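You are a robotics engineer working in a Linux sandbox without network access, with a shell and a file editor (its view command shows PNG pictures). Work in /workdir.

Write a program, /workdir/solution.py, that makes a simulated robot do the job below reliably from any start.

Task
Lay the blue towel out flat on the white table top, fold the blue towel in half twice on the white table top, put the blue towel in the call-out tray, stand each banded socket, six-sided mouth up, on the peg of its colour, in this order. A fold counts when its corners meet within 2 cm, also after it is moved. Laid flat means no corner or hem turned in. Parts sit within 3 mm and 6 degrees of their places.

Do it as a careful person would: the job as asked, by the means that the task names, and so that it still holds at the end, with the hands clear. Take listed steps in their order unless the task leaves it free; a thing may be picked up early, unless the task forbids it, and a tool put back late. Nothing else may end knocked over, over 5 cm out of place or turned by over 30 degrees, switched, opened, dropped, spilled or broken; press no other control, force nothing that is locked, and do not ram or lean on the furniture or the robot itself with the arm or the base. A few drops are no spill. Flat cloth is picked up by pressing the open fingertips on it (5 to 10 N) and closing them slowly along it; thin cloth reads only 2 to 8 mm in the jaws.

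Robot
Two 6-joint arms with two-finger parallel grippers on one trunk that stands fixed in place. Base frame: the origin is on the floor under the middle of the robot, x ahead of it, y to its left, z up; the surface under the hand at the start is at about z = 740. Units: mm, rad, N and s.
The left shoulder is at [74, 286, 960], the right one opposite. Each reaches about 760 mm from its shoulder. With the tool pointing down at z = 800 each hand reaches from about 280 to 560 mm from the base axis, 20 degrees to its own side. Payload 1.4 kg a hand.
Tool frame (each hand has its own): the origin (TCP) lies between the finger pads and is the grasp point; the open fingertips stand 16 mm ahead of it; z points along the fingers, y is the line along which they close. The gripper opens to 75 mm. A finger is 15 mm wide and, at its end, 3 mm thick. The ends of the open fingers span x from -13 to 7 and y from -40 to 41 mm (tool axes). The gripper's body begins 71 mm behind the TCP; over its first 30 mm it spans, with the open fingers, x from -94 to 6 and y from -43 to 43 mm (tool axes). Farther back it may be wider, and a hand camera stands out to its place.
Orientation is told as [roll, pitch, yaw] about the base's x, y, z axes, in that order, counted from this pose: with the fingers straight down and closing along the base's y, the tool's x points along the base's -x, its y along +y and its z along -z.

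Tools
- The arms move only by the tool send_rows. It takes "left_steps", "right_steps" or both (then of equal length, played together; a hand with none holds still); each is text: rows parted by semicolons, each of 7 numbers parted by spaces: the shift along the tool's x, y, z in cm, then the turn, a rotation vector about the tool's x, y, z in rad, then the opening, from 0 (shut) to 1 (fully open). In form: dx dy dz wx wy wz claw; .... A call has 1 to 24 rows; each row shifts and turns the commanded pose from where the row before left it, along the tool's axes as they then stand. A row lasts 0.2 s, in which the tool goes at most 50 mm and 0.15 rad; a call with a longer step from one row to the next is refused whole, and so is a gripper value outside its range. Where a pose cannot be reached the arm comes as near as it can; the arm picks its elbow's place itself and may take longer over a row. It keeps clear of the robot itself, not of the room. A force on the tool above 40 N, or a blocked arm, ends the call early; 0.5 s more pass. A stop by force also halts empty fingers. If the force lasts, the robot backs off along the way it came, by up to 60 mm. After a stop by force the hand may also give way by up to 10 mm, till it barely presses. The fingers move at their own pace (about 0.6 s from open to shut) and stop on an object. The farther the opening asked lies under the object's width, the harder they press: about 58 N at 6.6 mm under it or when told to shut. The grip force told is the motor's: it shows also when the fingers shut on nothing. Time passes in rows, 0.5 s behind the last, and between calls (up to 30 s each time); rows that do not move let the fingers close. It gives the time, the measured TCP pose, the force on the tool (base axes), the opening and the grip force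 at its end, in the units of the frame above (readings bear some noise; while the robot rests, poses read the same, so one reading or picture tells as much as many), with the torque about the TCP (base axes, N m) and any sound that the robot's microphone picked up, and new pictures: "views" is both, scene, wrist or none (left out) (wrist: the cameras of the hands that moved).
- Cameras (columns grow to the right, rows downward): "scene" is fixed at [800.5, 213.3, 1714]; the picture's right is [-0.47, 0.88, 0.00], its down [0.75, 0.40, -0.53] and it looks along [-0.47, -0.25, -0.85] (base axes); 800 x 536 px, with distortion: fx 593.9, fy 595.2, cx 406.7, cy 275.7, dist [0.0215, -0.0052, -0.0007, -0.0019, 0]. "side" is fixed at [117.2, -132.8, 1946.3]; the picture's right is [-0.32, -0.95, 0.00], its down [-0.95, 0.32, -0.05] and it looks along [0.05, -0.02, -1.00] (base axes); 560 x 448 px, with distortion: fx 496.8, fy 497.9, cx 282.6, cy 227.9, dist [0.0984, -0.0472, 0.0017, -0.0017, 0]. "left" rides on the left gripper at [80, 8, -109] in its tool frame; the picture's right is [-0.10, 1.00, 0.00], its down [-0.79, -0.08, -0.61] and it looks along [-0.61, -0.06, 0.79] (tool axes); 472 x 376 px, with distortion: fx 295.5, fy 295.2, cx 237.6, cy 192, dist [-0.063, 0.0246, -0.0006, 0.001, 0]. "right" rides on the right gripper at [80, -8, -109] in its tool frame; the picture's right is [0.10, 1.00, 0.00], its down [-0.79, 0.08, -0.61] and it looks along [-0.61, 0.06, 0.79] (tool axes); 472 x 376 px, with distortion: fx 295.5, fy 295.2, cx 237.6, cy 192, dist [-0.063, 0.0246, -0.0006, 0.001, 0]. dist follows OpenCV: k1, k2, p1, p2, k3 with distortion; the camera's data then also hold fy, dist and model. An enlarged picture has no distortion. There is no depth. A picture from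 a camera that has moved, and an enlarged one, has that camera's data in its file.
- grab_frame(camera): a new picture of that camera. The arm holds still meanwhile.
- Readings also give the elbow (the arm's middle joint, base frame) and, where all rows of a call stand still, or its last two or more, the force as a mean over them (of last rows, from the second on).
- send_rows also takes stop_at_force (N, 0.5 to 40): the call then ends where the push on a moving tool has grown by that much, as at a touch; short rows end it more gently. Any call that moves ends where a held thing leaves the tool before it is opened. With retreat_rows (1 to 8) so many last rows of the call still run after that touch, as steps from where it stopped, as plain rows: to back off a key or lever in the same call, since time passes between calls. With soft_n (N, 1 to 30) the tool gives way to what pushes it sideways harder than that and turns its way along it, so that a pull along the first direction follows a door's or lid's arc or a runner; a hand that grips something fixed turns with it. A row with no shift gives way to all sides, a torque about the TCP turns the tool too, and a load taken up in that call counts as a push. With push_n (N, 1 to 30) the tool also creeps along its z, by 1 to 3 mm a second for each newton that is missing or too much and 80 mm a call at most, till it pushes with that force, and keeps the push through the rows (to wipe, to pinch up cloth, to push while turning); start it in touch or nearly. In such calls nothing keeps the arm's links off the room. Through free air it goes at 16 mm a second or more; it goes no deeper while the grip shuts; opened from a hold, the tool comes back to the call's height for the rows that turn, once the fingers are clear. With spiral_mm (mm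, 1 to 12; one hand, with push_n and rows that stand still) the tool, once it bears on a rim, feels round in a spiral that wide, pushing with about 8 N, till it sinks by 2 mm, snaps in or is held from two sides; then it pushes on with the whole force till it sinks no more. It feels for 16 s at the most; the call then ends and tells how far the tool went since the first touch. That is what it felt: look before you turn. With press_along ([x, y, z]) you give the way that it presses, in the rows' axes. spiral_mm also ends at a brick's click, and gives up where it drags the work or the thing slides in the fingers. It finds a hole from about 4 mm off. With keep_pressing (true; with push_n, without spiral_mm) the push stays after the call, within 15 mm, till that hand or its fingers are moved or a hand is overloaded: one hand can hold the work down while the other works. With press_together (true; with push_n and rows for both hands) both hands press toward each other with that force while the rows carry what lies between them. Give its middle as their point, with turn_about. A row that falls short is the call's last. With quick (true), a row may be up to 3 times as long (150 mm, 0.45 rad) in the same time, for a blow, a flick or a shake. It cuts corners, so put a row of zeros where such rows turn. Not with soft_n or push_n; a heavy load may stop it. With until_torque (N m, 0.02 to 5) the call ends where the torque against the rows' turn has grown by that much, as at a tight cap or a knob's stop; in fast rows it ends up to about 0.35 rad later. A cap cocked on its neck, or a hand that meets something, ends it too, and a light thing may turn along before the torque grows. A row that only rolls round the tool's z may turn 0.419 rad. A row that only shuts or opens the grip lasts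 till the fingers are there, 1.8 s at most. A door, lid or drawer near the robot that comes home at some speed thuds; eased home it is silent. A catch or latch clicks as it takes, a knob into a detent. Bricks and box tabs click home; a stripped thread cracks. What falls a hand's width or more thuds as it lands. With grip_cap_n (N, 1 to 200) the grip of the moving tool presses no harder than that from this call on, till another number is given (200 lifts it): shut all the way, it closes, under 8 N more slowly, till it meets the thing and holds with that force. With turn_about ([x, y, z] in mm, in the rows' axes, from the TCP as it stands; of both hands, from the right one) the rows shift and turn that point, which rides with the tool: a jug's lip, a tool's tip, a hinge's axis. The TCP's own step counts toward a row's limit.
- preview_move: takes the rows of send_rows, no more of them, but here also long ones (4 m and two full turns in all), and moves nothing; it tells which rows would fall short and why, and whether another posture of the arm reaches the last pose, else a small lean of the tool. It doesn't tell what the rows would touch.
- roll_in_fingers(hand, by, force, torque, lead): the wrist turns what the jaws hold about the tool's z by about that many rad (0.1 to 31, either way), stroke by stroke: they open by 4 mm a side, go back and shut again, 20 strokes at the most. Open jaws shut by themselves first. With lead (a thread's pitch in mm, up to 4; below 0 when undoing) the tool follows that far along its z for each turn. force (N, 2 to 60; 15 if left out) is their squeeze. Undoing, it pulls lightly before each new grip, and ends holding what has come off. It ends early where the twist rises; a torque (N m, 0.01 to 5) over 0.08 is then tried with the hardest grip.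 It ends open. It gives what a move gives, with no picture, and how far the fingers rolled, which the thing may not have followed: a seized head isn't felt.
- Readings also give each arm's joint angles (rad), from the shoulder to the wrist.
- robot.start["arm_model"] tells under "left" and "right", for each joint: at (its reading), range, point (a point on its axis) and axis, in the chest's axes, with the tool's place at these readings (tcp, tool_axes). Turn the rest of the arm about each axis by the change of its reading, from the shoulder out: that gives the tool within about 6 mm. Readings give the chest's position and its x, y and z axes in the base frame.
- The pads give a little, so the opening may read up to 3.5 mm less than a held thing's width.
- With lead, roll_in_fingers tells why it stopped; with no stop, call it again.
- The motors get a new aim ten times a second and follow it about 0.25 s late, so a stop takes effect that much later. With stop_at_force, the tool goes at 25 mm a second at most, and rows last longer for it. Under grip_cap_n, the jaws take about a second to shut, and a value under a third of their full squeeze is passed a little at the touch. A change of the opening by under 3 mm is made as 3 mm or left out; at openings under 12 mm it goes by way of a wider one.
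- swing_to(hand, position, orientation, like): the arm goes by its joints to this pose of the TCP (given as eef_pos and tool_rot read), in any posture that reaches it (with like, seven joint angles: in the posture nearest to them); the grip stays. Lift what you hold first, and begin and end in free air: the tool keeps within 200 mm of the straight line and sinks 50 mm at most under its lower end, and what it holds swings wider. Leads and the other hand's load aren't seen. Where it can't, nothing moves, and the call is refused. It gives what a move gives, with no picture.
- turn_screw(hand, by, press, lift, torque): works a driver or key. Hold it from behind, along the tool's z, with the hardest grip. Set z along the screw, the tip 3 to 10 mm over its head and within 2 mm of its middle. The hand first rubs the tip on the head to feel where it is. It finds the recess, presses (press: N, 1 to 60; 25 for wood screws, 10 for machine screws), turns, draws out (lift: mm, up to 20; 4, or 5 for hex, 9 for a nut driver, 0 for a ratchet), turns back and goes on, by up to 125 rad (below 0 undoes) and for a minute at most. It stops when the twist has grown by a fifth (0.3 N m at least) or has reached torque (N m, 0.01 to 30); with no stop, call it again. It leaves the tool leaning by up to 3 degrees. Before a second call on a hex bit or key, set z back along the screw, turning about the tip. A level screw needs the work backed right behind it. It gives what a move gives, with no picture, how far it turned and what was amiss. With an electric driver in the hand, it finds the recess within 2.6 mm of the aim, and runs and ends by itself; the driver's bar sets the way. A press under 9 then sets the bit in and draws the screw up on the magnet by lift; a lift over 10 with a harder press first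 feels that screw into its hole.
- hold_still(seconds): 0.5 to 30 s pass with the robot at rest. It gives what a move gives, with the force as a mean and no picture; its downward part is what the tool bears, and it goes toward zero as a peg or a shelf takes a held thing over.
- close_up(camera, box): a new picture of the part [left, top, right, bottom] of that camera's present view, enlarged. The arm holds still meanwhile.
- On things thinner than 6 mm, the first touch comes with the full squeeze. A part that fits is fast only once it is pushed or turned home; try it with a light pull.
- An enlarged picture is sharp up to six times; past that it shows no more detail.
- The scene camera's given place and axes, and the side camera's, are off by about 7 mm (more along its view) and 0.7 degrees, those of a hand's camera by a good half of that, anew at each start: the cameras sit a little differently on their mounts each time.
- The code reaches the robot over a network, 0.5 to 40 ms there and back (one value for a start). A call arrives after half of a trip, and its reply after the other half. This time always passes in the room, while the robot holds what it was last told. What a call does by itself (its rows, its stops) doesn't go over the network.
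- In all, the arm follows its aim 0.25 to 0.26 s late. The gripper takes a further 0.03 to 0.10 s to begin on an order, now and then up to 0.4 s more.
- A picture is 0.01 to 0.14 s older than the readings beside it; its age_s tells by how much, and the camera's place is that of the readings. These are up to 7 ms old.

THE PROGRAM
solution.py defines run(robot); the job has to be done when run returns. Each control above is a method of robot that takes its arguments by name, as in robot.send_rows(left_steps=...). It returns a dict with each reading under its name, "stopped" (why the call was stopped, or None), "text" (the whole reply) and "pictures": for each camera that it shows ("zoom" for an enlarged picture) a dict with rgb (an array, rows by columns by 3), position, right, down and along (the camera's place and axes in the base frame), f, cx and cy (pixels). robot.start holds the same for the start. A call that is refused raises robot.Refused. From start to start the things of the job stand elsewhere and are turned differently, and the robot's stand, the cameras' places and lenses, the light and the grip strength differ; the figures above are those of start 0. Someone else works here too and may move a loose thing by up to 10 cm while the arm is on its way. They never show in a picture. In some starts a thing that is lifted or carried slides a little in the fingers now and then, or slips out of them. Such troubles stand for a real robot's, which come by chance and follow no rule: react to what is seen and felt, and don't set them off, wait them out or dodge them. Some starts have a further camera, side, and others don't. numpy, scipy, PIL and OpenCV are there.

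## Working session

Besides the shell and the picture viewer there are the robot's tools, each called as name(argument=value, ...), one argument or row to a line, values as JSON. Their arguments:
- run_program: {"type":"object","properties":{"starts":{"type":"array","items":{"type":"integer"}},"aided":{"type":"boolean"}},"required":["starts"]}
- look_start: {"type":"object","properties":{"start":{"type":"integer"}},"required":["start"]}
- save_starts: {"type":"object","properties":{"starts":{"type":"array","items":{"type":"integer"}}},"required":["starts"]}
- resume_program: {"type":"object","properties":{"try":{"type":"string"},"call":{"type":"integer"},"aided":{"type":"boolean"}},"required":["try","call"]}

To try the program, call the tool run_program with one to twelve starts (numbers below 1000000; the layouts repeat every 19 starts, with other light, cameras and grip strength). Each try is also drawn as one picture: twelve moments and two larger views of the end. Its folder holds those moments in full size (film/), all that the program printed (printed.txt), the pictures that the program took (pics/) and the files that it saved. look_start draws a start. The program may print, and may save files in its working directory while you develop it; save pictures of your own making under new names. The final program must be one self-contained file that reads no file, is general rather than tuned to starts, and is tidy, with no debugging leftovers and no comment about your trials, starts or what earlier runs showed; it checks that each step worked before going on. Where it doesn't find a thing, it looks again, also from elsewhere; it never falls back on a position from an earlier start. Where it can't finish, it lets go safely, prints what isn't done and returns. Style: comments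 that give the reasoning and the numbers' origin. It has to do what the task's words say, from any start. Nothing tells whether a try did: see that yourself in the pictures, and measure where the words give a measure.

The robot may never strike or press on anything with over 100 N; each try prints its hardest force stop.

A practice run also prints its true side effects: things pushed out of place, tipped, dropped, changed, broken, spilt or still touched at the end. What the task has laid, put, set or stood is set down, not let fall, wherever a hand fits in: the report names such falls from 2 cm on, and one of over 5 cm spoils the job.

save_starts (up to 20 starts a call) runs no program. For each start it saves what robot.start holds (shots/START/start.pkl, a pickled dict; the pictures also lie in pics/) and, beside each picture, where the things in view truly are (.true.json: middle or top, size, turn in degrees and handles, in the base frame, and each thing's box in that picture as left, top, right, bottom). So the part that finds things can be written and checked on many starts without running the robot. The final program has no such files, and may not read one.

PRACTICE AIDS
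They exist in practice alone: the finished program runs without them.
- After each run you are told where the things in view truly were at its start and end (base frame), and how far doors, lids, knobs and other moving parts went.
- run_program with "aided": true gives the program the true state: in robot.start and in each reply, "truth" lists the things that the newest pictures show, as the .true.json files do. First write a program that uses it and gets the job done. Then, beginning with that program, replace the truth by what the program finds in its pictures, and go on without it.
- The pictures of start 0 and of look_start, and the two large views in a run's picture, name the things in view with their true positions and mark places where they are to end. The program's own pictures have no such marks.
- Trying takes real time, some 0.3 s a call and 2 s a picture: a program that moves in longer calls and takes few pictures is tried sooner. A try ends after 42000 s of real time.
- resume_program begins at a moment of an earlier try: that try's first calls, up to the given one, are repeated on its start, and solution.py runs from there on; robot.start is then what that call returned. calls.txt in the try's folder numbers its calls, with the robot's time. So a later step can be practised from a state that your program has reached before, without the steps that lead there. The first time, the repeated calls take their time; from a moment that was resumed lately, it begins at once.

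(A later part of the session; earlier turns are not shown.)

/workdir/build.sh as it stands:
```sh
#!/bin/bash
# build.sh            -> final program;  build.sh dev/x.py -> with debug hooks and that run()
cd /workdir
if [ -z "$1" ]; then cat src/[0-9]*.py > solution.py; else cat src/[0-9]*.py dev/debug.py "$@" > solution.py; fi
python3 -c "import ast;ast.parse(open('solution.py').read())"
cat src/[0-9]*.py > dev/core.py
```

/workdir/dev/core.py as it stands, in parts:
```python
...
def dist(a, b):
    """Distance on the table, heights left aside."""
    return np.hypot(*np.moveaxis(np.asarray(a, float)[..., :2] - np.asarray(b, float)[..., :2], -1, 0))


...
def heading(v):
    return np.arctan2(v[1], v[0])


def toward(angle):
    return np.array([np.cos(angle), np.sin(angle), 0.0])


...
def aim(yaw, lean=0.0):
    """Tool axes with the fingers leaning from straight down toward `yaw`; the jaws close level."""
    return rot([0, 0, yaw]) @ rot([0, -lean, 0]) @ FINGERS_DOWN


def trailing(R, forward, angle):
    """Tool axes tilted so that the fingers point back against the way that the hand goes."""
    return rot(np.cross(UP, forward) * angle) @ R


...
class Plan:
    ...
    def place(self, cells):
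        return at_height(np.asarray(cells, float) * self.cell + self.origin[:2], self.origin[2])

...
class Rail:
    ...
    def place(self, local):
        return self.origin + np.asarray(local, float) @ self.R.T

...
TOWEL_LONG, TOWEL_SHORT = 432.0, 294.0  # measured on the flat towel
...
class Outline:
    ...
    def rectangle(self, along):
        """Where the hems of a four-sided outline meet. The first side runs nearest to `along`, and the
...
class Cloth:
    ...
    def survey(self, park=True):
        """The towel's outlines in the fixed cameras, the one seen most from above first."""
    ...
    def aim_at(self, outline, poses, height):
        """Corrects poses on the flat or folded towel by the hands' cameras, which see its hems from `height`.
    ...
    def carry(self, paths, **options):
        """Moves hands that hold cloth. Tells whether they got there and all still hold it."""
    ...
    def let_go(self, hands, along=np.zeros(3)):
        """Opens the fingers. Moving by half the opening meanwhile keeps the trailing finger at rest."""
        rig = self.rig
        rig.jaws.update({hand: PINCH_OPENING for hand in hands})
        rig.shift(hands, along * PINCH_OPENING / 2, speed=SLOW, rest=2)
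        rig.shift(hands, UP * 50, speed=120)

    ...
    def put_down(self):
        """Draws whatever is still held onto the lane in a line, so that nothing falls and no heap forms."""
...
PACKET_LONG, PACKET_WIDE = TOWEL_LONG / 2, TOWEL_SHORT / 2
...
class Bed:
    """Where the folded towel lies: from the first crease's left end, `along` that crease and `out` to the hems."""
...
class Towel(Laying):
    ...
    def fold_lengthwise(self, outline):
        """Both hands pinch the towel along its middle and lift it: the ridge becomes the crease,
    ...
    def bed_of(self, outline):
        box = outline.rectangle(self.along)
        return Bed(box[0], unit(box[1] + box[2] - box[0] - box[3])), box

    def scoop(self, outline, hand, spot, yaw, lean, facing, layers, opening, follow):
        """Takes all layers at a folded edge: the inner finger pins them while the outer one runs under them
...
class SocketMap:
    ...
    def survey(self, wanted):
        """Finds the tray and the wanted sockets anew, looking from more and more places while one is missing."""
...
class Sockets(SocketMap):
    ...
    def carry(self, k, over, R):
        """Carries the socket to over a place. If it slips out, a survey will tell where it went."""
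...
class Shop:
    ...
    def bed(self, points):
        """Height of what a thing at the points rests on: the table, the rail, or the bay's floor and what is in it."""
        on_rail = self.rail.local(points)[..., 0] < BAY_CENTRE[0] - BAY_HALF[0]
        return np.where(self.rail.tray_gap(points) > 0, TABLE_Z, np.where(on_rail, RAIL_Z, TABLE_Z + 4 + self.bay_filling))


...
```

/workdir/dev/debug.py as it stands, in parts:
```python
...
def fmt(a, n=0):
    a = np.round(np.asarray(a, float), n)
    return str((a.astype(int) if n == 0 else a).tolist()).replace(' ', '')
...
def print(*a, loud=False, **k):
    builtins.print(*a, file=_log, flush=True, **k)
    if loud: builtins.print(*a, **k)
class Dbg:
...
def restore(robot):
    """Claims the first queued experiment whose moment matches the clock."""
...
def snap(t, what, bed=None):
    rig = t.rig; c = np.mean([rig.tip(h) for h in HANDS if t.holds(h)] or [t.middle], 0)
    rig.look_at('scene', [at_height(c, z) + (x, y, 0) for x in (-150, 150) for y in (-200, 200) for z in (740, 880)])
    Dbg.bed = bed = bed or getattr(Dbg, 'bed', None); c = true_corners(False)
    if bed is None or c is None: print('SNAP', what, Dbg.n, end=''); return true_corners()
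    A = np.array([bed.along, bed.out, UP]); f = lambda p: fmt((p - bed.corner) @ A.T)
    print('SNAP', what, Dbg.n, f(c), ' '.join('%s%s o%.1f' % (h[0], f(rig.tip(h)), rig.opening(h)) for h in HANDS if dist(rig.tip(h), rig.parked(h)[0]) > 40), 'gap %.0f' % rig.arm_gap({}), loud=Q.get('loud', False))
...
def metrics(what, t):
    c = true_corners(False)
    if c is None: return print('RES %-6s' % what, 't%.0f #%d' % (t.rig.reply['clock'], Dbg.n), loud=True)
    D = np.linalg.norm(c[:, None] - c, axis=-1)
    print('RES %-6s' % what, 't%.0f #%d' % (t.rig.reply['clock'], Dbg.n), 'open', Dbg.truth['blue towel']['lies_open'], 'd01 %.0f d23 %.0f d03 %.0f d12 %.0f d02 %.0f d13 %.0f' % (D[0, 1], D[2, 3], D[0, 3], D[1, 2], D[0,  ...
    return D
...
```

```bash
cd /workdir && cat src/60_towel.py src/50_outline.py
```

```text
# ----------------------------------------------------------------------------------------------
# Taking hold of the towel and letting it go
# ----------------------------------------------------------------------------------------------

PINCH_OPENING = 48.0  # the towel is stiff: between fingers much closer than 40 mm it does not buckle up
PINCH_FORCE = 7.0     # the task asks for 5 to 10 N
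WIPE_FORCE = 2.5      # enough to draw the whole towel along
INSET = 9.0           # of the fingertips from the outline
HELD = INSET + 1.5 + PINCH_OPENING  # from the hem to where the cloth leaves the inner finger
SET_DOWN = 8.0        # height of the fingers' ends over the cloth's bed when they let go
SLOW = 60.0           # mm/s near things: the arm stops 0.25 s late, and at this pace stays well under 100 N
ARM_GAP = 60.0
LONGEST_HANG = 500.0  # held this high near a corner, the towel clears the tray and the sockets


class Cloth:
    def __init__(self, shop):
        self.shop, self.rig, self.lane = shop, shop.rig, shop.lane
        self.middle = shop.lane.place(TOWEL_SHORT / 2, 100)

    def survey(self, park=True):
        """The towel's outlines in the fixed cameras, the one seen most from above first."""
        rig, shop = self.rig, self.shop
        if park:
            rig.park()
        for half in (340, 520):
            square = [self.middle + (x, y, 0) for x in (-half, half) for y in (-half, half)]
            views = [rig.look_at(name, square) for name in rig.fixed]
            outlines = [o for o in (Outline(view, self.middle, half + 100, shop.rail.covers) for view in views) if o.found]
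            whole = [o for o in outlines if self.in_full_view(o)]
            if whole or not park:
                break
        outlines = sorted(whole or outlines, key=lambda o: -unit(o.view.p - o.middle)[2])
        if not outlines:
            raise GiveUp('the towel was not found')
        self.middle = outlines[0].middle
        return outlines

    def in_full_view(self, outline):
        arms = np.vstack([self.rig.body(hand, *self.rig.pose(hand)) for hand in HANDS])
        view, rim = outline.view, outline.rim[::10]
        sights = (rim - view.p) / np.linalg.norm(rim - view.p, axis=1, keepdims=True)
        return view.shows(rim, 3).all() and np.linalg.norm(np.cross(sights[:, None], arms - view.p), axis=-1).min() > 40

    def holds(self, hand):
        return self.rig.jaws[hand] == 0 and self.rig.opening(hand) > 0.7  # empty jaws read 0, cloth 1.3 mm or more

    def plan_pinch(self, outline, hand, corner, yaw):
        """Cost, spot and tool axes of the best pinch at a corner, or None if it is out of reach.

        The ridge should run along `yaw`, where the cloth will be pulled taut; it then leaves no pleat.
        """
        rig, best = self.rig, None
        for turn in (0, 0.25, -0.25, 0.5, -0.5, 0.8, -0.8, 1.2, -1.2, 1.57):
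            for flip in (0, np.pi):
                cost = 40 * abs(turn) + 8 * flip
                spot = outline.pinch_spot(corner, aim(yaw + turn), PINCH_OPENING, INSET, self.shop.free_for_fingers)
                if spot is None or (best and cost + dist(spot, corner) >= best[0]):
                    continue
                lean = rig.least_lean(hand, [spot, spot + 40 * UP], yaw + turn + flip)
                if lean is None:
                    continue
                R = aim(yaw + turn + flip, lean)
                cost += dist(spot, corner) + 25 * abs(lean)
                if (best is None or cost < best[0]) and min(rig.arm_gap({hand: (spot + up * UP, R)}) for up in (0, 65, 130)) > ARM_GAP:
                    best = cost, spot, R
        return best

    def hover(self, hand, spot, R, height):
        """Brings the open hand over a spot. Returns its camera's view, or None if it did not get there."""
        rig = self.rig
        rig.jaws[hand] = FULL_OPENING
        over = rig.within_reach(hand, at_height(spot, TABLE_Z) + height * R[:, 2] / R[2, 2], R)
        rig.move({hand: rig.way_to(hand, *over)}, speed=240, rest=1)
        return rig.look(hand) if rig.reached(hand, over[0]) else None

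    def aim_at_corner(self, hand, corner, spot, R, opening, inset):
        """The hand's own camera settles the last millimetres. None if the towel no longer lies as it was seen."""
        view = self.hover(hand, spot, R, 65)
        near = view and Outline(view, spot, 130, self.shop.rail.covers, least_area=1200)
        exact = near.pinch_spot(corner, R, opening, inset, self.shop.free_for_fingers) if near and near.found else None
        if exact is None or dist(exact, spot) > max(30, 0.65 * opening):
            return None
        return self.rig.within_reach(hand, at_height(exact, self.shop.bed(exact)), R, margin=0.02)

    def pinch_corners(self, grips):
        """Takes the cloth at corners: {hand: (corner, spot, axes)}. Where layers lie on each other, it takes a wider and firmer pinch."""
        for opening, inset, force in ((PINCH_OPENING, INSET, PINCH_FORCE), (56.0, 14.0, 10.0), (72.0, 12.0, 15.0)):
            poses = {}
            for hand in [hand for hand in grips if not self.holds(hand)]:
                poses[hand] = self.aim_at_corner(hand, *grips[hand], opening, inset)
                if poses[hand] is None:
                    return False
            if not poses or self.close_on(poses, opening, force):
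                return True
        return False

    def aim_at(self, outline, poses, height):
        """Corrects poses on the flat or folded towel by the hands' cameras, which see its hems from `height`.
        None if the towel no longer lies as it was seen."""
        exact = {}
        for hand, (spot, R) in poses.items():
            view = self.hover(hand, spot, R, height / R[2, 2] ** 2)  # a leaning camera sees the table only far ahead
            spot = view and outline.as_seen(spot, view, lambda points: self.rig.clear_of_fingers(hand, view, points))
            if spot is None:
                return None
            exact[hand] = at_height(spot, TABLE_Z), R
        return exact

    def pressing(self, hands, force):
        down = unit(sum(self.rig.axes(hand).T @ -UP for hand in hands))
        return dict(push_n=force, press_along=down.tolist())

    def slide_jaws(self, hands, opening, force, motion=lambda a, b: np.zeros(6)):
        """Opens or shuts fingertips that press on the cloth, 6 mm a row. `motion` gives the hand's shift
        and turn in the base's axes while the opening goes from a to b."""
        rig = self.rig
        rig.jaws.update({hand: opening for hand in hands})
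        for _ in range(5):  # a ridge that buckles between the fingers can pass for a loss and end the call
            now = max(rig.opening(hand) for hand in hands)
            openings = np.r_[np.linspace(now, opening, int(abs(opening - now) / 6) + 2), opening, opening]
            rows = {hand: [] for hand in hands}
            for hand in hands:
                R = rig.axes(hand)
                for a, b in zip(openings, openings[1:]):
                    shift, turn = np.split(motion(a, b), 2)
                    rows[hand].append(np.r_[R.T @ shift / 10, R.T @ turn, b / FULL_OPENING])
                    R = rot(turn) @ R
            if 'left the tool' not in (rig.send(rows, **self.pressing(hands, force))['stopped'] or ''):
                break

    def touch_down(self, poses, opening, force, thick=2.0):
        rig, hands = self.rig, list(poses)
        rig.jaws.update({hand: opening for hand in hands})
        for height, speed in ((45, 150), (thick + 12, SLOW), (thick + 5, SLOW)):  # each step makes good what the last one fell short of
            goals = {hand: [(spot + height * UP, R)] for hand, (spot, R) in poses.items()}
            if rig.move(goals, speed=speed)['stopped'] or not all(rig.reached(hand, goals[hand][0][0]) for hand in hands):
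                return False
        for hand in hands:
            rig.set_jaws(hand, [opening] * 8, **self.pressing([hand], force))
        return True

    def close_on(self, poses, opening=PINCH_OPENING, force=PINCH_FORCE, thick=2.0, **motion):
        if not self.touch_down(poses, opening, force, thick):
            return False
        rig = self.rig
        self.slide_jaws(list(poses), 0, force, **motion)
        return self.carry({hand: [(at_height(rig.tip(hand), spot[2] + 25 + thick), rig.axes(hand) if motion else R)]
                           for hand, (spot, R) in poses.items()}, speed=100)

    def carry(self, paths, **options):
        """Moves hands that hold cloth. Tells whether they got there and all still hold it."""
        for _ in range(6):
            stopped = self.rig.move(paths, **options)['stopped']
            if not (stopped and 'left the tool' in stopped and all(map(self.holds, paths))):
                break
            # A ridge that settles in the jaws can pass for a loss and end the call; go on from there.
            passed = min(np.linalg.norm([pose[0] - self.rig.tip(hand) for pose in path], axis=1).argmin() for hand, path in paths.items())
            paths = {hand: path[passed:] for hand, path in paths.items()}
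        return not stopped and all(map(self.holds, paths))

    def let_go(self, hands, along=np.zeros(3)):
        """Opens the fingers. Moving by half the opening meanwhile keeps the trailing finger at rest."""
        rig = self.rig
        rig.jaws.update({hand: PINCH_OPENING for hand in hands})
        rig.shift(hands, along * PINCH_OPENING / 2, speed=SLOW, rest=2)
        rig.shift(hands, UP * 50, speed=120)

    def back_off(self, hand):
        """Opens the fingers and draws them out of the cloth the way they point."""
        self.rig.set_jaws(hand, [30] * 2)
        self.rig.shift(hand, -90 * self.rig.axes(hand)[:, 2], speed=120)

    def wipe(self, steps):
        """Both hands press lightly on the near corners and draw them toward the robot and apart.

        A step is (toward, apart, opening). Pressing harder, the fingertips would stick to the table.
        """
        rig, lane = self.rig, self.lane
        rig.jaws.update({hand: steps[-1][2] for hand in HANDS})
        rig.send({hand: [np.r_[rig.axes(hand).T @ (way * apart * lane.side - near * lane.out) / 10, 0, 0, 0, gap / FULL_OPENING]
                         for near, apart, gap in steps] for hand, way in zip(HANDS, (-1, 1))}, **self.pressing(HANDS, WIPE_FORCE))
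        rig.move({hand: [(rig.tip(hand) + by, rig.axes(hand)) for by in (20 * UP, 60 * UP + 20 * lane.out)] for hand in HANDS}, speed=120)

    def put_down(self):
        """Draws whatever is still held onto the lane in a line, so that nothing falls and no heap forms."""
        rig, lane = self.rig, self.lane
        if all(map(self.holds, HANDS)) and np.linalg.norm(rig.tip('left') - rig.tip('right')) < 220:  # too close to move side by side
            self.back_off('left')
        hands = [hand for hand in HANDS if self.holds(hand)]
        rig.park([hand for hand in HANDS if hand not in hands])
        paths = {}
        for hand in hands:
            tip, way = rig.tip(hand), []
            if tip[2] > TABLE_Z + 60 or lane.gap(tip) > 30:
                side = np.clip((tip - lane.origin) @ lane.side, 15, TOWEL_LONG)
                first, last = (side, side) if len(hands) == 2 else (60, 400) if hand == 'right' else (120, 15)
                high = max(tip[2] - TABLE_Z, 220) if lane.gap(tip) < 30 else max(tip[2] - TABLE_Z, LONGEST_HANG)
                way = [at_height(tip, TABLE_Z + high), lane.place(240, first, high), lane.place(240, first, min(high, 380))]
                tip = lane.place(60, last)
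            paths[hand] = rig.carry_poses(hand, way + [at_height(tip, CLOTH_Z + 2 * SET_DOWN)], yaw_of(rig.axes(hand)))
        if hands:
            self.carry(paths, speed=150)
            self.let_go(hands)
            self.middle = lane.place(TOWEL_SHORT / 2, TOWEL_LONG / 2)

    def hem_poses(self, span, way, left_way=None):
        """Poses that lead the hem between the hands along (out, up) over the lane; the left end may lag."""
        rig, lane, inset = self.rig, self.lane, 15.0
        line = rig.tip('right') - rig.tip('left')
        turn = wrap(heading(lane.side) - heading(line)) if dist(line, [0, 0]) > 150 else 0.0
        left_way = left_way or way
        sides = np.sqrt(span ** 2 - (np.subtract(way, left_way) ** 2).sum(1))
        return {'left': rig.carry_poses('left', [lane.place(out, inset, up) for out, up in left_way], heading(lane.side)),
                'right': rig.carry_poses('right', [lane.place(out, inset + side, up) for (out, up), side in zip(way, sides)],
                                         yaw_of(rig.axes('right')) + turn)}


# ----------------------------------------------------------------------------------------------
# The towel's outline on the table
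# ----------------------------------------------------------------------------------------------

TOWEL_LONG, TOWEL_SHORT = 432.0, 294.0  # measured on the flat towel
TOWEL_DIAGONAL = np.hypot(TOWEL_LONG, TOWEL_SHORT)
TOWEL_AREA = TOWEL_LONG * TOWEL_SHORT
CLOTH_Z = TABLE_Z + 2.0


def balanced(view, blur):
    """The picture's logarithm, without the colour cast that its grey parts show."""
    light = np.log(cv2.GaussianBlur(view.rgb.astype(np.float32), (0, 0), blur) + 6)
    cast = light - light[..., 2:]
    grey = (np.abs(cast) < [0.35, 0.2, 1]).all(-1) & (light[..., 1] > np.log(50))
    return light - np.median(cast[grey], 0) if grey.any() else light


def blueness(view):
    """About 0.5 on the towel, 0.25 in its sheen and 0 on the table."""
    r, g, b = np.moveaxis(balanced(view, 0.7), -1, 0)
    return np.minimum(0.55 * (b - r), 1.2 * (b - g))


class Corner:
    """A point that juts out of the outline. `trust` tells how much it looks like a true corner."""

    def __init__(self, point, sides, trust):
        self.point, self.sides, self.trust = point, sides, trust


class Outline:
    """The blue patch nearest to a place, as one view shows it on the table."""

    def __init__(self, view, near, half, tray, least_area=8000.0):
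        self.view = view
        self.plan = Plan(at_height(near, CLOTH_Z), half, 1.0)
        points = self.plan.points()
        values = view.sample(points, blueness(view))
        blue = cv2.morphologyEx(np.uint8((np.nan_to_num(values) > 0.17) & ~tray(points)), cv2.MORPH_OPEN, np.ones((3, 3), np.uint8))
        patches = [c[:, 0] for c in cv2.findContours(blue, cv2.RETR_EXTERNAL, cv2.CHAIN_APPROX_NONE)[0]
                   if cv2.contourArea(c) > least_area]
        self.found = bool(patches)
        if not self.found:
            return
        patch = min(patches, key=lambda c: dist(self.plan.place(c), near).min())
        self.mask = cv2.fillPoly(np.zeros_like(blue), [patch], 1)
        self.depths = cv2.distanceTransform(np.pad(self.mask, 1), cv2.DIST_L2, 5)[1:-1, 1:-1]
        self.area = float(self.mask.sum())
        rim = self.plan.place(patch)
        length = np.r_[0, np.cumsum(dist(rim, np.roll(rim, -1, 0)))]
        closed = np.vstack([rim, rim[:1]])
        self.rim = np.stack([np.interp(np.arange(0, length[-1], 1.05), length, c) for c in closed.T], 1)  # about 1 mm apart
        self.middle = self.plan.place(np.argwhere(self.mask).mean(0)[::-1])

    def depth(self, points):
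        """How far inside the outline the points lie."""
        cells = self.plan.cells(points)
        return ndimage.map_coordinates(self.depths, [cells[..., 1], cells[..., 0]], order=1)

    def extreme(self, direction):
        return self.rim[(self.rim @ direction).argmax()]

    def corners(self):
        """A true corner is a sharp right angle between straight hems; the end of a fold seldom is."""
        rim = ndimage.gaussian_filter1d(self.rim, 1.0, axis=0, mode='wrap')
        before, after = np.roll(rim, 22, 0) - rim, np.roll(rim, -22, 0) - rim
        angle = np.arccos(np.clip((before * after).sum(1) / np.linalg.norm(before, axis=1) / np.linalg.norm(after, axis=1), -1, 1))
        tips = np.flatnonzero((angle == ndimage.minimum_filter1d(angle, 35, mode='wrap')) & (angle < 2.5)
                              & (self.depth(rim + (before + after) / 3) > 0.5))
        corners = []
        for tip in tips:
            lines = [rim[(tip + way * np.arange(5, 36)) % len(rim)] for way in (-1, 1)]
            sides = [unit(line[-8:].mean(0) - line[:8].mean(0)) for line in lines]
            bow = sum(np.cross(line - line.mean(0), side)[:, 2].std() for line, side in zip(lines, sides))
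            along = np.linalg.lstsq(np.stack([sides[0], -sides[1]], 1), lines[1].mean(0) - lines[0].mean(0), rcond=None)[0]
            apex = lines[0].mean(0) + along[0] * sides[0]
            blunt = dist(apex, self.rim).min()
            skew = np.degrees(np.arcsin(np.clip(sides[0] @ sides[1], -1, 1)))
            trust = 1 / (1 + (skew / 14) ** 2 + (bow / 1.5) ** 2 + (blunt / 4) ** 2)
            corners.append(Corner(apex if blunt < 4 else rim[tip], sides, trust))
        return corners

    def hem_evidence(self, corner, held):
        """The share of the way from a corner to a held one along which a hem can be followed.

        A hem shows as the outline, or as a thin dark line where it lies on cloth; under cloth it does not show.
        """
        way = unit(at_height(held - corner, 0))
        along, across = np.arange(0, dist(held, corner) - 110), np.arange(-60.0, 61)  # the grip crumples the rest
        points = corner + along[:, None, None] * way + across[:, None] * np.cross(UP, way)
        light = np.log(10 + np.nan_to_num(self.view.sample(points))[..., 2])
        line = ndimage.gaussian_filter(light, (2.5, 1.5), order=(0, 2))
        depth = self.depth(points)
        grain = np.median(np.abs(line[depth > 5])) + 1e-6 if (depth > 5).any() else 1.0
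        shown = np.where(depth > 5, np.clip(line / grain / 3 - 0.7, 0, 1), depth > 0)
        best = np.where(np.abs(across) < 8, 0.0, -np.inf)
        for row in shown[:len(shown) // 4 * 4].reshape(-1, 4, len(across)).mean(1):  # the path may veer by 2 mm in 4
            best = row + ndimage.grey_dilation(best, structure=-0.12 * np.abs(np.arange(-2, 3)))
        return best.max() / (len(along) // 4)

    def rectangle(self, along):
        """Where the hems of a four-sided outline meet. The first side runs nearest to `along`, and the
        third corner lies to the left of it."""
        box = at_height(cv2.boxPoints(cv2.minAreaRect(self.rim[:, :2].astype(np.float32))), CLOTH_Z)
        if np.cross(box[1] - box[0], box[2] - box[1])[2] < 0:
            box = box[::-1]
        box = np.roll(box, -np.argmax([unit(b - a) @ along for a, b in zip(box, np.roll(box, -1, 0))]), 0)
        corners = []
        for k, corner in enumerate(box):
            ways = unit(box[k - 1] - corner), unit(box[(k + 1) % 4] - corner)
            u, v = ((self.rim - corner) @ way for way in ways)
            hems = u[(v > 20) & (v < 75) & (u < v)], v[(u > 20) & (u < 75) & (v < u)]
            corners.append(corner + sum(way * (np.median(hem) if len(hem) else 0) for way, hem in zip(ways, hems)))
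        return np.array(corners)

    def pinch_spot(self, near, R, opening, inset, free):
        """The spot nearest to a point where both fingertips stand `inset` inside the cloth, or None."""
        spots = Plan(at_height(near, CLOTH_Z), 100, 2.0).points().reshape(-1, 3)
        half = R[:, 1] * (opening + 3) / 2  # a fingertip is 3 mm thick and 15 wide
        wide = np.cross(R[:, 1], UP) * 7.5
        spots = spots[np.minimum.reduce([self.depth(spots + k * half + j * wide) for k in (-1, 0, 1) for j in (-1, 1)]) >= inset]
        behind = -R[:, 2] * 35 / -R[2, 2]  # where the fingers pass the height of a socket
        spots = spots[np.all([free(spots + k * half + j * behind) for k in (-1, 1) for j in (0, 1)], 0)]
        return spots[dist(spots, near).argmin()] if len(spots) else None

    def as_seen(self, spot, view, clear):
        """Where a hand's camera shows a spot of this outline, or None if the towel has been moved."""
        rim = ndimage.gaussian_filter1d(self.rim, 3.0, axis=0, mode='wrap')
        normals = np.cross(np.roll(rim, -4, 0) - np.roll(rim, 4, 0), UP)[::4]
        rim, normals = rim[::4], normals / np.linalg.norm(normals, axis=1, keepdims=True)
        normals *= np.sign(np.mean(self.depth(rim - 4 * normals) - self.depth(rim + 4 * normals)))
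        across = np.arange(-20, 20.1, 0.5)
        lines = rim[:, None] + normals[:, None] * across[:, None]
        shown = clear(lines).all(1) & (dist(rim, view.p) < 2 * (view.p[2] - CLOTH_Z))  # flatter sights are too unsure
        if shown.sum() < 20:
            return None
        rim, normals = rim[shown], normals[shown]
        profiles = np.nan_to_num(view.sample(lines[shown], blueness(view)))
        offset, fall = peak_of(-ndimage.gaussian_filter1d(profiles, 2.0, order=1, axis=1), across)
        found, nadir = rim + normals * offset[:, None], at_height(view.p, CLOTH_Z)
        spread = np.array([8.0, 8.0, 0.02, 0.025])  # shift, turn, and scale from an error in the camera's height

        def misfit(x):
            placed = spot + (rim - spot) @ rot([0, 0, x[2]]).T + [x[0], x[1], 0]
            return np.r_[((nadir + (placed - nadir) * (1 + x[3]) - found) * normals).sum(1) * (fall > 0.01) / 2, x / spread]

        fit = least_squares(misfit, np.zeros(4), loss='soft_l1', x_scale=spread)
        agree = (np.abs(fit.fun[:-4]) < 2) & (fall > 0.01)
        print('as_seen', fmt(fit.x, 3), len(agree), '%.2f' % agree.mean())
        return spot + [fit.x[0], fit.x[1], 0] if agree.mean() > 0.6 else None


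def lowest_point(views, held, clear_of_fingers):
    """The lowest point of the cloth that hangs from `held`, carved from a hand camera's views, or None.

    A single view gives no depth; the cloth is then taken to hang straight under the hand.
    """
    cell = 3.0
    points = Plan(at_height(held, 0), 135, cell).points() + np.arange(held[2] - 545, held[2] - 110, cell)[:, None, None, None] * UP
    cloth, seen = np.ones(points.shape[:-1], bool), 0
    for view in views:
        # The tip is often pale with sheen. So is a window, but not in the same place from all sides.
        blue = view.sample(points, cv2.dilate(np.float32(blueness(view) > 0.11), np.ones((5, 5), np.uint8)))
        clear = clear_of_fingers(view, points)
        cloth &= ~clear | (blue > 0.5)
        seen = seen + clear
    if len(views) == 1:
        cloth &= np.abs((points - held) @ unit(at_height(held - views[0].p, 0))) < 6
    parts, count = ndimage.label(cloth & (seen >= min(len(views), 3)), np.ones((3, 3, 3)))
    if not count:
        return None
    sizes = np.bincount(parts.ravel())
    towel = points[(parts > 0) & (sizes[parts] > 0.1 * sizes[1:].max())]
    bottom = towel[:, 2].min()
    tip = towel[towel[:, 2].argmin()]
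    return at_height(towel[(towel[:, 2] < bottom + 20) & (dist(towel, tip) < 25)].mean(0), bottom + cell)
```

```bash
cd /workdir && cat dev/debug.py && cat dev/q.py && cat runs/100_start7/log.txt | cut -c1-220 | tail -60
```

```text
# ---- dev only ----
import time, pickle
np.set_printoptions(suppress=True, linewidth=200)
def fmt(a, n=0):
    a = np.round(np.asarray(a, float), n)
    return str((a.astype(int) if n == 0 else a).tolist()).replace(' ', '')
import builtins
_log = open('log.txt', 'w') if __name__ != 'offline' else None
def print(*a, loud=False, **k):
    builtins.print(*a, file=_log, flush=True, **k)
    if loud: builtins.print(*a, **k)
class Dbg:
    cal = None
    truth = {}; n = 0; verbose = True; views = []; t0 = time.time(); rig = None
_call = Rig.call
def _dcall(self, control, **a):
    t = time.time(); r = _call(self, control, **a); Dbg.n += 1; Dbg.rig = self
    for th in r.get('truth') or []:
        Dbg.truth[th['name'] + ('_bay' if th['name'] == 'call-out tray' and 'top' in th else '')] = th
    if control == 'send_rows' and (Dbg.verbose or r['stopped']):
        hs = [h for h in HANDS if h + '_steps' in a]
        print('  #%d t%.0f' % (Dbg.n, r['clock']), 'r%d' % (a[hs[0] + '_steps'].count(';') + 1), ' | '.join('%s %s F%s o%.1f g%.0f' % (h[0], fmt(self.tip(h)), fmt(r[h + '_force']), r[h + '_opening'], r[h + '_gripper_force']) for h in hs), (r['stopped'] or '')[:110])
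    return r
Rig.call = _dcall
def _keep(f):
    def g(self, name, *a):
        v = f(self, name, *a)
        Dbg.views.append(dict(n=Dbg.n, name=name, p=v.p, R=v.R, pic={k: x for k, x in v.picture.items() if k != 'rgb'}, poses={h: self.pose(h) for h in HANDS}, truth=dict(Dbg.truth), corners=true_corners(False) if Dbg.cal and Dbg.cal.rail and 'call-out tray_bay' in Dbg.truth else None, opening={h: self.opening(h) for h in HANDS}))
        v.n = Dbg.n; cv2.imwrite('v%03d_%s.png' % (Dbg.n, name), v.rgb[..., ::-1])
        pickle.dump(Dbg.views, open('views.pkl', 'wb'))
        return v
    return g
Rig.look = _keep(Rig.look); Rig.look_at = _keep(Rig.look_at)
def true_corners(show=True):
    t = Dbg.truth.get('blue towel')
    if t is None: return None
    c = mine(t['own_corners'])
    if show: print('     towel', fmt(c), t['lies_open'], 'top', t['top_z'], 'apart', fmt(sorted(np.linalg.norm(c[i] - c[j]) for i in range(4) for j in range(i)), 0)[1:-1].split(',')[1::4])
    return c
def mine(p):
    T = Dbg.truth['call-out tray_bay']; Q = rot([0, 0, np.radians(T['yaw'] + 90)])
    return Dbg.cal.rail.place((np.asarray(p, float) - T['top']) @ Q + BAY_CENTRE)
_ci = Calibration.__init__
def _dci(self, rig):
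    _ci(self, rig); Dbg.cal = self
    for th in rig.robot.start.get('truth') or []:
        Dbg.truth[th['name'] + ('_bay' if th['name'] == 'call-out tray' and 'top' in th else '')] = th
Calibration.__init__ = _dci
def save_state(rig, cal, **more):
    pickle.dump(dict(arms={h: (a.error, a.mount) for h, a in rig.arms.items()}, fixed={n: (v.picture, v.p, v.R) for n, v in rig.fixed.items()},
        lenses={n: v.picture for n, v in rig.lenses.items()}, rail=(*cal.rail.origin[:2], cal.rail.yaw), truth=Dbg.truth, **more), open('state.pkl', 'wb'))
def load_state(robot, path, n=0):
    s = pickle.load(open(path, 'rb'))
    rig = Rig.__new__(Rig); rig.robot = robot; rig.reply = robot.start; rig.arms = {}; rig.at_rest = False
    for h in HANDS:
        a = Arm.__new__(Arm); a.hand = h; a.error, a.mount = s['arms'][h]; rig.arms[h] = a
    rig.fixed = {n: View(*v) for n, v in s['fixed'].items()}; rig.lenses = {n: View(p) for n, p in s['lenses'].items()}
    if 'left_opening' in robot.start:
        rig.jaws = {h: 0.0 if robot.start[h + '_gripper_force'] > 3 else min(75.0, robot.start[h + '_opening']) for h in HANDS}
    Dbg.truth.update(s.get('truth', {})); cal = Calibration(rig); cal.rail = Rail(*s['rail']); Dbg.n = n; Dbg.rig = rig
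    pickle.dump(s, open('state.pkl', 'wb'))
    return rig, cal, s
def restore(robot):
    """Claims the first queued experiment whose moment matches the clock."""
    import glob, os
    for f in sorted(glob.glob('/workdir/tmp/queue/*.pkl')):
        q = pickle.load(open(f, 'rb'))
        t = float(open('/workdir/runs/%s/calls.txt' % q['run']).read().split('\n')[q['call'] - 1].split()[1])
        if abs(t - robot.start['clock']) < 0.11:
            try: os.rename(f, f + '.done')
            except OSError: continue
            break
    else: raise SystemExit('nothing queued')
    rig, cal, s = load_state(robot, '/workdir/runs/%s/state.pkl' % q['run'], q['call'])
    shop = Shop.__new__(Shop); shop.rig, shop.rail = rig, cal.rail; rig.ground = shop.ground
    shop.edge = TableEdge.__new__(TableEdge); vars(shop.edge).update(s['edge'])
    shop.lane = Lane.__new__(Lane); vars(shop.lane).update(s['lane']); shop.sockets = {COLOURS.index(k) if isinstance(k, str) else k: p for k, p in s['sockets'].items()}; shop.bay_filling = 0.0
    print('EXP', q, loud=True); Q.update(q)
    return rig, shop, q
def true_sockets(): return {COLOURS.index(k.split()[0]): mine(t['centre']) for k, t in Dbg.truth.items() if 'socket' in k}
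def check_sockets(s):
    if not Dbg.truth: return
    T = true_sockets()
    print('   err', ' '.join('%s %s t%d' % (COLOURS[k][:3], fmt(s.places[k] - T[k]) if k in s.places else 'MISSING', Dbg.truth[COLOURS[k] + ' banded socket']['tilt']) for k in T if k not in s.places or np.linalg.norm(s.places[k] - T[k]) > 5 or Dbg.truth[COLOURS[k] + ' banded socket']['tilt'] > 5))
def check_one(k, centre):
    if Dbg.truth: print('   true', fmt(true_sockets()[k] - centre, 1), 't%d' % Dbg.truth[COLOURS[k] + ' banded socket']['tilt'], '#%d' % Dbg.n)
def check_held(k, move):
    if Dbg.truth: print('   would end off by', fmt(true_sockets()[k] + move - Dbg.cal.rail.place(PEGS[k]) - 15 * UP, 1))
_sv = Cloth.survey
def _dsv(self, **k):
    o = _sv(self, **k); print('survey at', Dbg.n, len(o)); true_corners(); return o
Cloth.survey = _dsv
Q = {}
def snap(t, what, bed=None):
    rig = t.rig; c = np.mean([rig.tip(h) for h in HANDS if t.holds(h)] or [t.middle], 0)
    rig.look_at('scene', [at_height(c, z) + (x, y, 0) for x in (-150, 150) for y in (-200, 200) for z in (740, 880)])
    Dbg.bed = bed = bed or getattr(Dbg, 'bed', None); c = true_corners(False)
    if bed is None or c is None: print('SNAP', what, Dbg.n, end=''); return true_corners()
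    A = np.array([bed.along, bed.out, UP]); f = lambda p: fmt((p - bed.corner) @ A.T)
    print('SNAP', what, Dbg.n, f(c), ' '.join('%s%s o%.1f' % (h[0], f(rig.tip(h)), rig.opening(h)) for h in HANDS if dist(rig.tip(h), rig.parked(h)[0]) > 40), 'gap %.0f' % rig.arm_gap({}), loud=Q.get('loud', False))
def guarded(f):
    import traceback
    def g(robot):
        try: f(robot)
        except Exception: traceback.print_exc(file=_log); print('CRASH', ' '.join(traceback.format_exc().split('\n')[-5:])[-300:], loud=True)
    return g
def metrics(what, t):
    c = true_corners(False)
    if c is None: return print('RES %-6s' % what, 't%.0f #%d' % (t.rig.reply['clock'], Dbg.n), loud=True)
    D = np.linalg.norm(c[:, None] - c, axis=-1)
    print('RES %-6s' % what, 't%.0f #%d' % (t.rig.reply['clock'], Dbg.n), 'open', Dbg.truth['blue towel']['lies_open'], 'd01 %.0f d23 %.0f d03 %.0f d12 %.0f d02 %.0f d13 %.0f' % (D[0, 1], D[2, 3], D[0, 3], D[1, 2], D[0, 2], D[1, 3]), loud=True)
    return D
def fold_data(t, state):
    metrics('state%d' % state, t); rig = t.rig
    if state >= 2 and Dbg.truth:
        for name in rig.fixed: rig.look_at(name, [t.middle + (x, y, 0) for x in (-150, 150) for y in (-150, 150)])
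        c = true_corners(False)
        if np.ptp(c, axis=0).max() < 60:
            c = c.mean(0); hand = min(HANDS, key=lambda h: dist(c, SHOULDER[h])); yaw = heading(c - SHOULDER[hand])
            rig.move({hand: rig.way_to(hand, *rig.within_reach(hand, c + 90 * UP + 20 * toward(yaw), aim(yaw, 0.3)))}, speed=240, rest=1)
            rig.look_at(hand, c + 60 * BOX); rig.park()
        print('fold data till', Dbg.n)
"""q.py RUN CALL "k=v,..." ... : queue experiments"""
import sys, pickle, time
for i, a in enumerate(sys.argv[3:] or ['']):
    pickle.dump(dict(run=sys.argv[1], call=int(sys.argv[2]), **eval('dict(%s)' % a)), open('/workdir/tmp/queue/%.3f_%d.pkl' % (time.time(), i), 'wb'))
EXP {'run': '065_start7', 'call': 150, 'loud': True}
survey at 152 2
     towel [[147,-584,741],[440,-610,742],[487,-180,741],[193,-150,741]] 1.0 top 747.0 apart ['296', '528']
fold1 0.7166666666666668 (np.float64(0.4), np.float64(0.0))
  #153 t299 r24 l [369,21,879] F[-4,4,-1] o75.1 g0 
  #154 t301 r5 l [341,-140,863] F[-3,5,0] o75.1 g0 
as_seen [2.416,-4.397,0.004,0.014] 130 0.99
  #157 t304 r8 r [295,-570,842] F[0,0,1] o74.5 g0 
as_seen [0.196,-9.115,0.001,0.01] 62 1.00
  #160 t306 r4 l [341,-193,790] F[-6,10,1] o48.1 g0 | r [293,-583,787] F[1,1,1] o47.6 g0 
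  #161 t307 r3 l [338,-189,753] F[2,0,2] o48.1 g0 | r [293,-582,754] F[0,0,1] o47.6 g0 
  #162 t308 r1 l [340,-192,748] F[-4,7,2] o48.1 g0 | r [294,-582,746] F[-1,1,1] o47.6 g0 
  #163 t310 r8 l [341,-192,746] F[0,0,10] o48.1 g0 
  #164 t312 r8 r [294,-582,744] F[-1,-1,9] o47.6 g0 
  #165 t327 r11 l [344,-202,746] F[-2,5,10] o2.3 g54 | r [297,-577,744] F[-1,2,10] o2.3 g54 
  #166 t328 r2 l [341,-195,759] F[2,-2,-2] o2.3 g54 | r [296,-578,760] F[1,-1,-2] o2.3 g54 
  #167 t330 r8 l [340,-194,902] F[-5,8,-3] o2.3 g54 | r [295,-579,906] F[-1,1,-2] o2.3 g54 
  #168 t336 r24 l [304,-196,759] F[3,-6,0] o2.3 g54 | r [336,-586,757] F[3,-3,-1] o2.3 g54 
  #169 t336 r1 l [295,-198,752] F[3,-3,0] o2.3 g54 | r [327,-586,751] F[3,-3,0] o2.3 g54 
  #170 t338 r4 l [269,-201,751] F[1,-4,0] o48.4 g0 | r [301,-589,750] F[1,-2,-1] o48.1 g0 
  #171 t339 r3 l [269,-201,798] F[-2,3,-2] o48.4 g0 | r [301,-589,799] F[0,-1,-2] o48.1 g0 
  #172 t344 r24 l [179,509,941] F[0,0,-2] o75.1 g0 | r [51,-561,952] F[0,-3,1] o75.1 g0 
  #173 t346 r4 l [49,562,950] F[0,-4,-1] o75.1 g0 | r [51,-561,952] F[-1,-3,1] o75.1 g0 
survey at 175 2
     towel [[459,-593,741],[461,-587,743],[404,-154,743],[404,-158,741]] 0.51 top 755.0 apart ['7', '442']
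RES state1 t346 #175 open 0.51 d01 7 d23 4 d03 438 d12 437 d02 442 d13 433
fold2 [258,-177,740] -83 L 430
  #176 t348 r7 r [311,-580,861] F[4,-4,0] o75.1 g0 
as_seen [5.568,-11.522,0.008,-0.016] 83 0.99
  #179 t350 r3 r [323,-589,785] F[0,0,2] o44.9 g0 
  #180 t351 r3 r [324,-588,758] F[-2,2,1] o44.9 g0 
  #181 t352 r1 r [324,-591,749] F[-3,2,1] o44.9 g0 
  #182 t354 r8 r [324,-591,745] F[2,-4,9] o44.9 g0 
  #183 t357 r10 r [349,-585,744] F[-2,0,9] o4.9 g11 
  #184 t358 r2 r [350,-586,766] F[1,-1,0] o2.3 g54 
SNAP scooped 185 [[430,157,1],[424,160,3],[-1,149,3],[3,148,1]] r[417,38,26] o2.3 gap 636
room [0.56,0.4,0.36]
  #186 t361 r11 r [442,-490,789] F[-9,3,1] o2.3 g54 
SNAP th50 187 [[432,144,1],[422,146,14],[-1,149,3],[3,148,1]] r[334,142,49] o2.3 gap 627
room [0.5,0.63,0.78]
  #188 t364 r10 r [462,-352,774] F[4,1,-1] o2.3 g54 
SNAP th95 189 [[302,237,3],[298,232,1],[-1,149,3],[3,148,1]] r[200,180,34] o2.3 gap 619
room [0.93,0.95,0.85]
  #190 t366 r9 r [381,-237,775] F[4,1,-3] o2.3 g54 
SNAP th140 191 [[115,229,3],[116,222,1],[-1,149,3],[3,148,1]] r[75,114,35] o2.3 gap 499
room [0.62,0.41]
  #192 t368 r6 r [302,-210,766] F[3,3,-3] o2.3 g54 
SNAP th168 193 [[30,165,6],[33,160,4],[-3,147,3],[1,148,1]] r[38,39,26] o2.3 gap 457
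  #194 t369 r3 r [278,-199,752] F[2,2,-3] o2.3 g54 
SNAP down 195 [[7,146,6],[12,141,4],[-12,138,3],[-7,139,1]] r[24,16,12] o2.3 gap 461
  #196 t371 r4 r [254,-201,776] F[1,1,-1] o47.6 g0 
  #197 t372 r3 r [252,-201,825] F[1,0,-3] o47.6 g0 
  #198 t377 r24 r [126,-512,936] F[0,2,-3] o74.5 g0 
  #199 t379 r5 r [50,-561,950] F[0,4,-2] o74.5 g0 
survey at 201 2
     towel [[403,-165,746],[400,-170,744],[394,-147,743],[395,-151,741]] 0.27 top 760.0 apart ['6', '24']
RES state2 t379 #201 open 0.27 d01 6 d23 5 d03 17 d12 24 d02 20 d13 20
SNAP end 202 [[7,145,6],[12,141,4],[-12,138,3],[-8,139,1]]  gap 640
folded? over [2,1,3,4] blunt [2,3,4,4] area 1.036
ok True
```

```bash
cd /workdir/dev && cat m.py | head -30; ls ../runs/100_start7/*.png; python3 m.py ../tmp/a.png 4 400 ../runs/100_start7/v185_scene.png ../runs/100_start7/v187_scene.png ../runs/100_start7/v189_scene.png ../runs/100_start7/v191_scene.png ../runs/100_start7/v193_scene.png ../runs/100_start7/v195_scene.png ../runs/100_start7/v202_scene.png ../runs/100_start7/v201_side.png
```

```text
#!/usr/bin/env python3
"""montage: m.py out cols width files..."""
import sys, os
from PIL import Image, ImageDraw
out, cols, w = sys.argv[1], int(sys.argv[2]), int(sys.argv[3])
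ims = [(f, Image.open(f).convert('RGB')) for f in sys.argv[4:]]
ims = [(f, i.resize((w, int(i.height * w / i.width)), Image.LANCZOS)) for f, i in ims]
rows = [ims[k:k + cols] for k in range(0, len(ims), cols)]
H = [max(i.height for _, i in r) for r in rows]
W = Image.new('RGB', (w * cols, sum(H))); d = ImageDraw.Draw(W); y = 0
for r, h in zip(rows, H):
    for k, (f, i) in enumerate(r):
        W.paste(i, (k * w, y)); t = os.path.basename(f)[:-4]
        d.rectangle([k * w, y, k * w + 6 * len(t) + 4, y + 11], fill=(0, 0, 0)); d.text((k * w + 2, y), t, fill=(255, 255, 0))
    y += h
W.save(out)
../runs/100_start7/film.png
../runs/100_start7/v151_scene.png
../runs/100_start7/v152_side.png
../runs/100_start7/v156_left.png
../runs/100_start7/v159_right.png
../runs/100_start7/v174_scene.png
../runs/100_start7/v175_side.png
../runs/100_start7/v178_right.png
../runs/100_start7/v185_scene.png
../runs/100_start7/v187_scene.png
../runs/100_start7/v189_scene.png
../runs/100_start7/v191_scene.png
../runs/100_start7/v193_scene.png
../runs/100_start7/v195_scene.png
../runs/100_start7/v200_scene.png
../runs/100_start7/v201_side.png
../runs/100_start7/v202_scene.png
```

View /workdir/tmp/a.png

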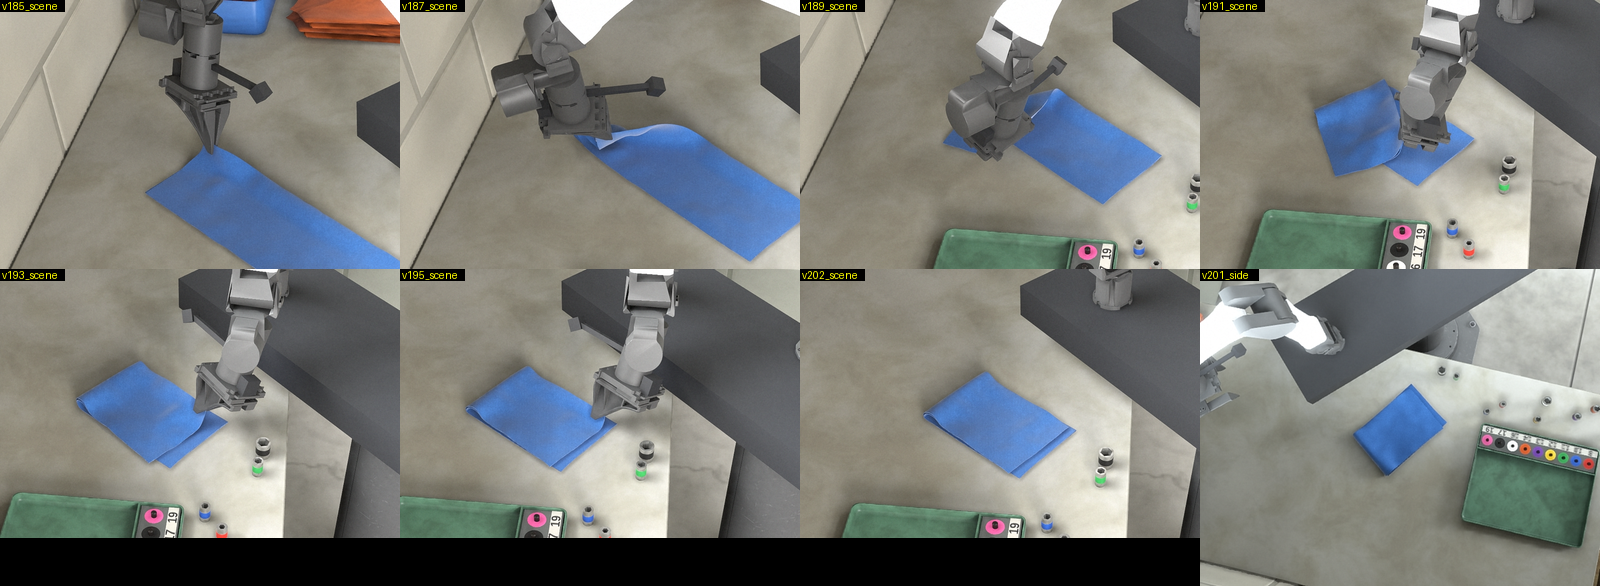

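```bash
cd /workdir && cat > dev/p42.py <<'EOF'
# page turn probe
def page(t, outline, q):
    rig = t.rig; bed, box = t.bed_of(outline); L = dist(box[0], box[1]); ag = q.get('ag', 25.)
    print('fold2', fmt(bed.corner), '%.0f' % np.degrees(heading(bed.along)), 'L %.0f' % L, loud=True)
    end = bed.place(ag, 24)
    g = t.aim_at(outline, {'right': (end, trailing(aim(heading(-bed.along)), -bed.out, q.get('et', .2)))}, 120)
    off = g['right'][0] - end if g else np.zeros(3); print('end off', fmt([off @ bed.along, off @ bed.out]), loud=True)
    if not t.scoop(outline, 'right', bed.place(L - ag, 7.5), heading(bed.along), q.get('lean', 0.), -bed.out, 3, 45.0, 0.5): return False
    snap(t, 'scooped', bed)
    def pose(th, up, tilt, dr):
        th = np.radians(th); r = L / 2 - ag + dr
        u, v = np.cos(th) * bed.along + np.sin(th) * bed.out, -np.sin(th) * bed.along + np.cos(th) * bed.out
        return bed.place(L / 2, 0, up) + r * u + off * q.get('useoff', 1), trailing(aim(heading(u), q.get('lean', 0.)), v, tilt)
    d = q.get('dr', -8); h = q.get('h', 35)
    parts = [[(20, 60, 0, -8), (35, 60, .2, -8), (50, 50, .4, -8), (65, h, .4, d), (80, h, .4, d), (95, h, .4, d)], [(th, h, .4, d) for th in (110, 125, 140)]] + [[p] for p in q['path']]
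    for part in parts:
        if not t.carry({'right': [pose(*p) for p in part]}, speed=q.get('v', 80)): return False
        snap(t, 'th%d' % part[-1][0], bed)
    t.let_go(['right'], -bed.out)
    t.middle, t.along = bed.place(PACKET_LONG / 2, PACKET_WIDE / 2), bed.along
    return True
@guarded
def run(robot):
    rig, shop, q = restore(robot)
    t = Towel(shop); t.middle = shop.lane.place(100, TOWEL_LONG / 2)
    outline = t.survey()[0]
    if not q.get('done'):
        t.plans.best_bed = lambda *a: Bed(shop.lane.place(q.get('out', 80), q.get('side', 0)), toward(np.radians(q.get('yaw', -85))))
        t.fold_lengthwise(outline); outline = t.survey()[0]; metrics('state1', t)
    made = page(t, outline, q)
    t.put_down(); outline = t.survey()[0]; metrics('state2', t); snap(t, 'end'); print('box', fmt((outline.rectangle(t.along) - Dbg.bed.corner) @ np.array([Dbg.bed.along, Dbg.bed.out]).T), loud=True)
EOF
./build.sh dev/p42.py && cd dev && python3 q.py 065_start7 175 "loud=True,done=1,dr=2,path=[(155,35,.4,2),(168,24,.4,4),(175,13,.4,10)]" "loud=True,done=1,dr=0,h=45,path=[(155,55,.4,0),(168,55,.4,2),(172,35,.4,6),(175,13,.4,10)]"
```

```text
(no output)
```

resume_program(
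  try="065_start7",
  call=175,
  aided=true,
)

```text
start 7: the program ran to its end; ended at 390 s after 34 calls; force stops 0; side effects: none; picture: runs/101_start7/film.png
truly, at the start (base frame, mm): blue towel middle [397.0, -260.0, 768.0], its own corners [[517.0, -193.0, 741.0], [432.0, -250.0, 741.0], [251.0, -316.0, 741.0], [350.0, -186.0, 741.0]], 20% lying open; white table top top [304.0, -474.0, 740.0], turned 45.0 degrees; call-out tray top [678.0, -70.0, 744.0], turned -135.0 degrees; red banded socket middle [430.0, 8.0, 755.0], turned -157.0 degrees; blue banded socket middle [424.0, -40.0, 755.0], turned -175.0 degrees; green banded socket middle [297.0, -60.0, 755.0], turned 97.0 degrees; yellow banded socket middle [515.0, 65.0, 755.0], turned 95.0 degrees; purple banded socket middle [566.0, 163.0, 755.0], turned -68.0 degrees; orange banded socket middle [576.0, 218.0, 755.0], turned 37.0 degrees; white banded socket middle [487.0, 116.0, 755.0], turned -174.0 degrees; black banded socket middle [262.0, -85.0, 755.0], turned -33.0 degrees; pink banded socket middle [656.0, 210.0, 755.0], turned -67.0 degrees
truly, at the end (base frame, mm): blue towel middle [293.0, -275.0, 744.0], its own corners [[380.0, -185.0, 746.0], [374.0, -186.0, 744.0], [364.0, -169.0, 743.0], [363.0, -173.0, 741.0]], 28% lying open; white table top top [304.0, -474.0, 740.0], turned 45.0 degrees; call-out tray top [678.0, -70.0, 744.0], turned -135.0 degrees; red banded socket middle [430.0, 8.0, 755.0], turned -157.0 degrees; blue banded socket middle [424.0, -40.0, 755.0], turned -175.0 degrees; green banded socket middle [297.0, -60.0, 755.0], turned 97.0 degrees; yellow banded socket middle [515.0, 65.0, 755.0], turned 95.0 degrees; purple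 banded socket middle [566.0, 163.0, 755.0], turned -68.0 degrees; orange banded socket middle [576.0, 218.0, 755.0], turned 37.0 degrees; white banded socket middle [487.0, 116.0, 755.0], turned -174.0 degrees; black banded socket middle [262.0, -85.0, 755.0], turned -33.0 degrees; pink banded socket middle [656.0, 210.0, 755.0], turned -67.0 degrees; folded orange t-shirt middle [-190.0, -785.0, 769.0], turned -134.0 degrees; folded orange t-shirt middle [-174.0, -793.0, 749.0], turned -136.0 degrees
EXP {'run': '065_start7', 'call': 175, 'loud': True, 'done': 1, 'dr': 2, 'path': [(155, 35, 0.4, 2), (168, 24, 0.4, 4), (175, 13, 0.4, 10)]}
fold2 [231,-166,740] -96 L 434
end off [0,4]
SNAP scooped 192 [[433,157,1],[426,162,3],[-1,149,2],[4,148,1]] r[424,37,28] o2.3 gap 639
SNAP th95 194 [[307,244,3],[300,241,1],[-1,149,2],[4,148,1]] r[196,198,34] o2.3 gap 621
SNAP th140 196 [[118,238,3],[114,231,1],[-1,149,2],[4,148,1]] r[72,126,36] o2.3 gap 502
SNAP th155 198 [[61,209,3],[60,201,1],[-1,148,2],[3,148,1]] r[41,87,35] o2.3 gap 447
SNAP th168 200 [[22,173,1],[22,165,1],[-4,145,3],[2,145,1]] r[25,45,23] o2.3 gap 420
SNAP th175 202 [[3,153,6],[4,146,4],[-12,135,3],[-7,135,1]] r[15,22,14] o2.3 gap 410
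RES state2 t390 #208 open 0.28 d01 6 d23 5 d03 21 d12 20 d02 23 d13 17
SNAP end 209 [[3,153,6],[4,147,4],[-12,135,3],[-7,135,1]]  gap 640
box [[-3,-12],[214,1],[207,149],[-12,147]]
```

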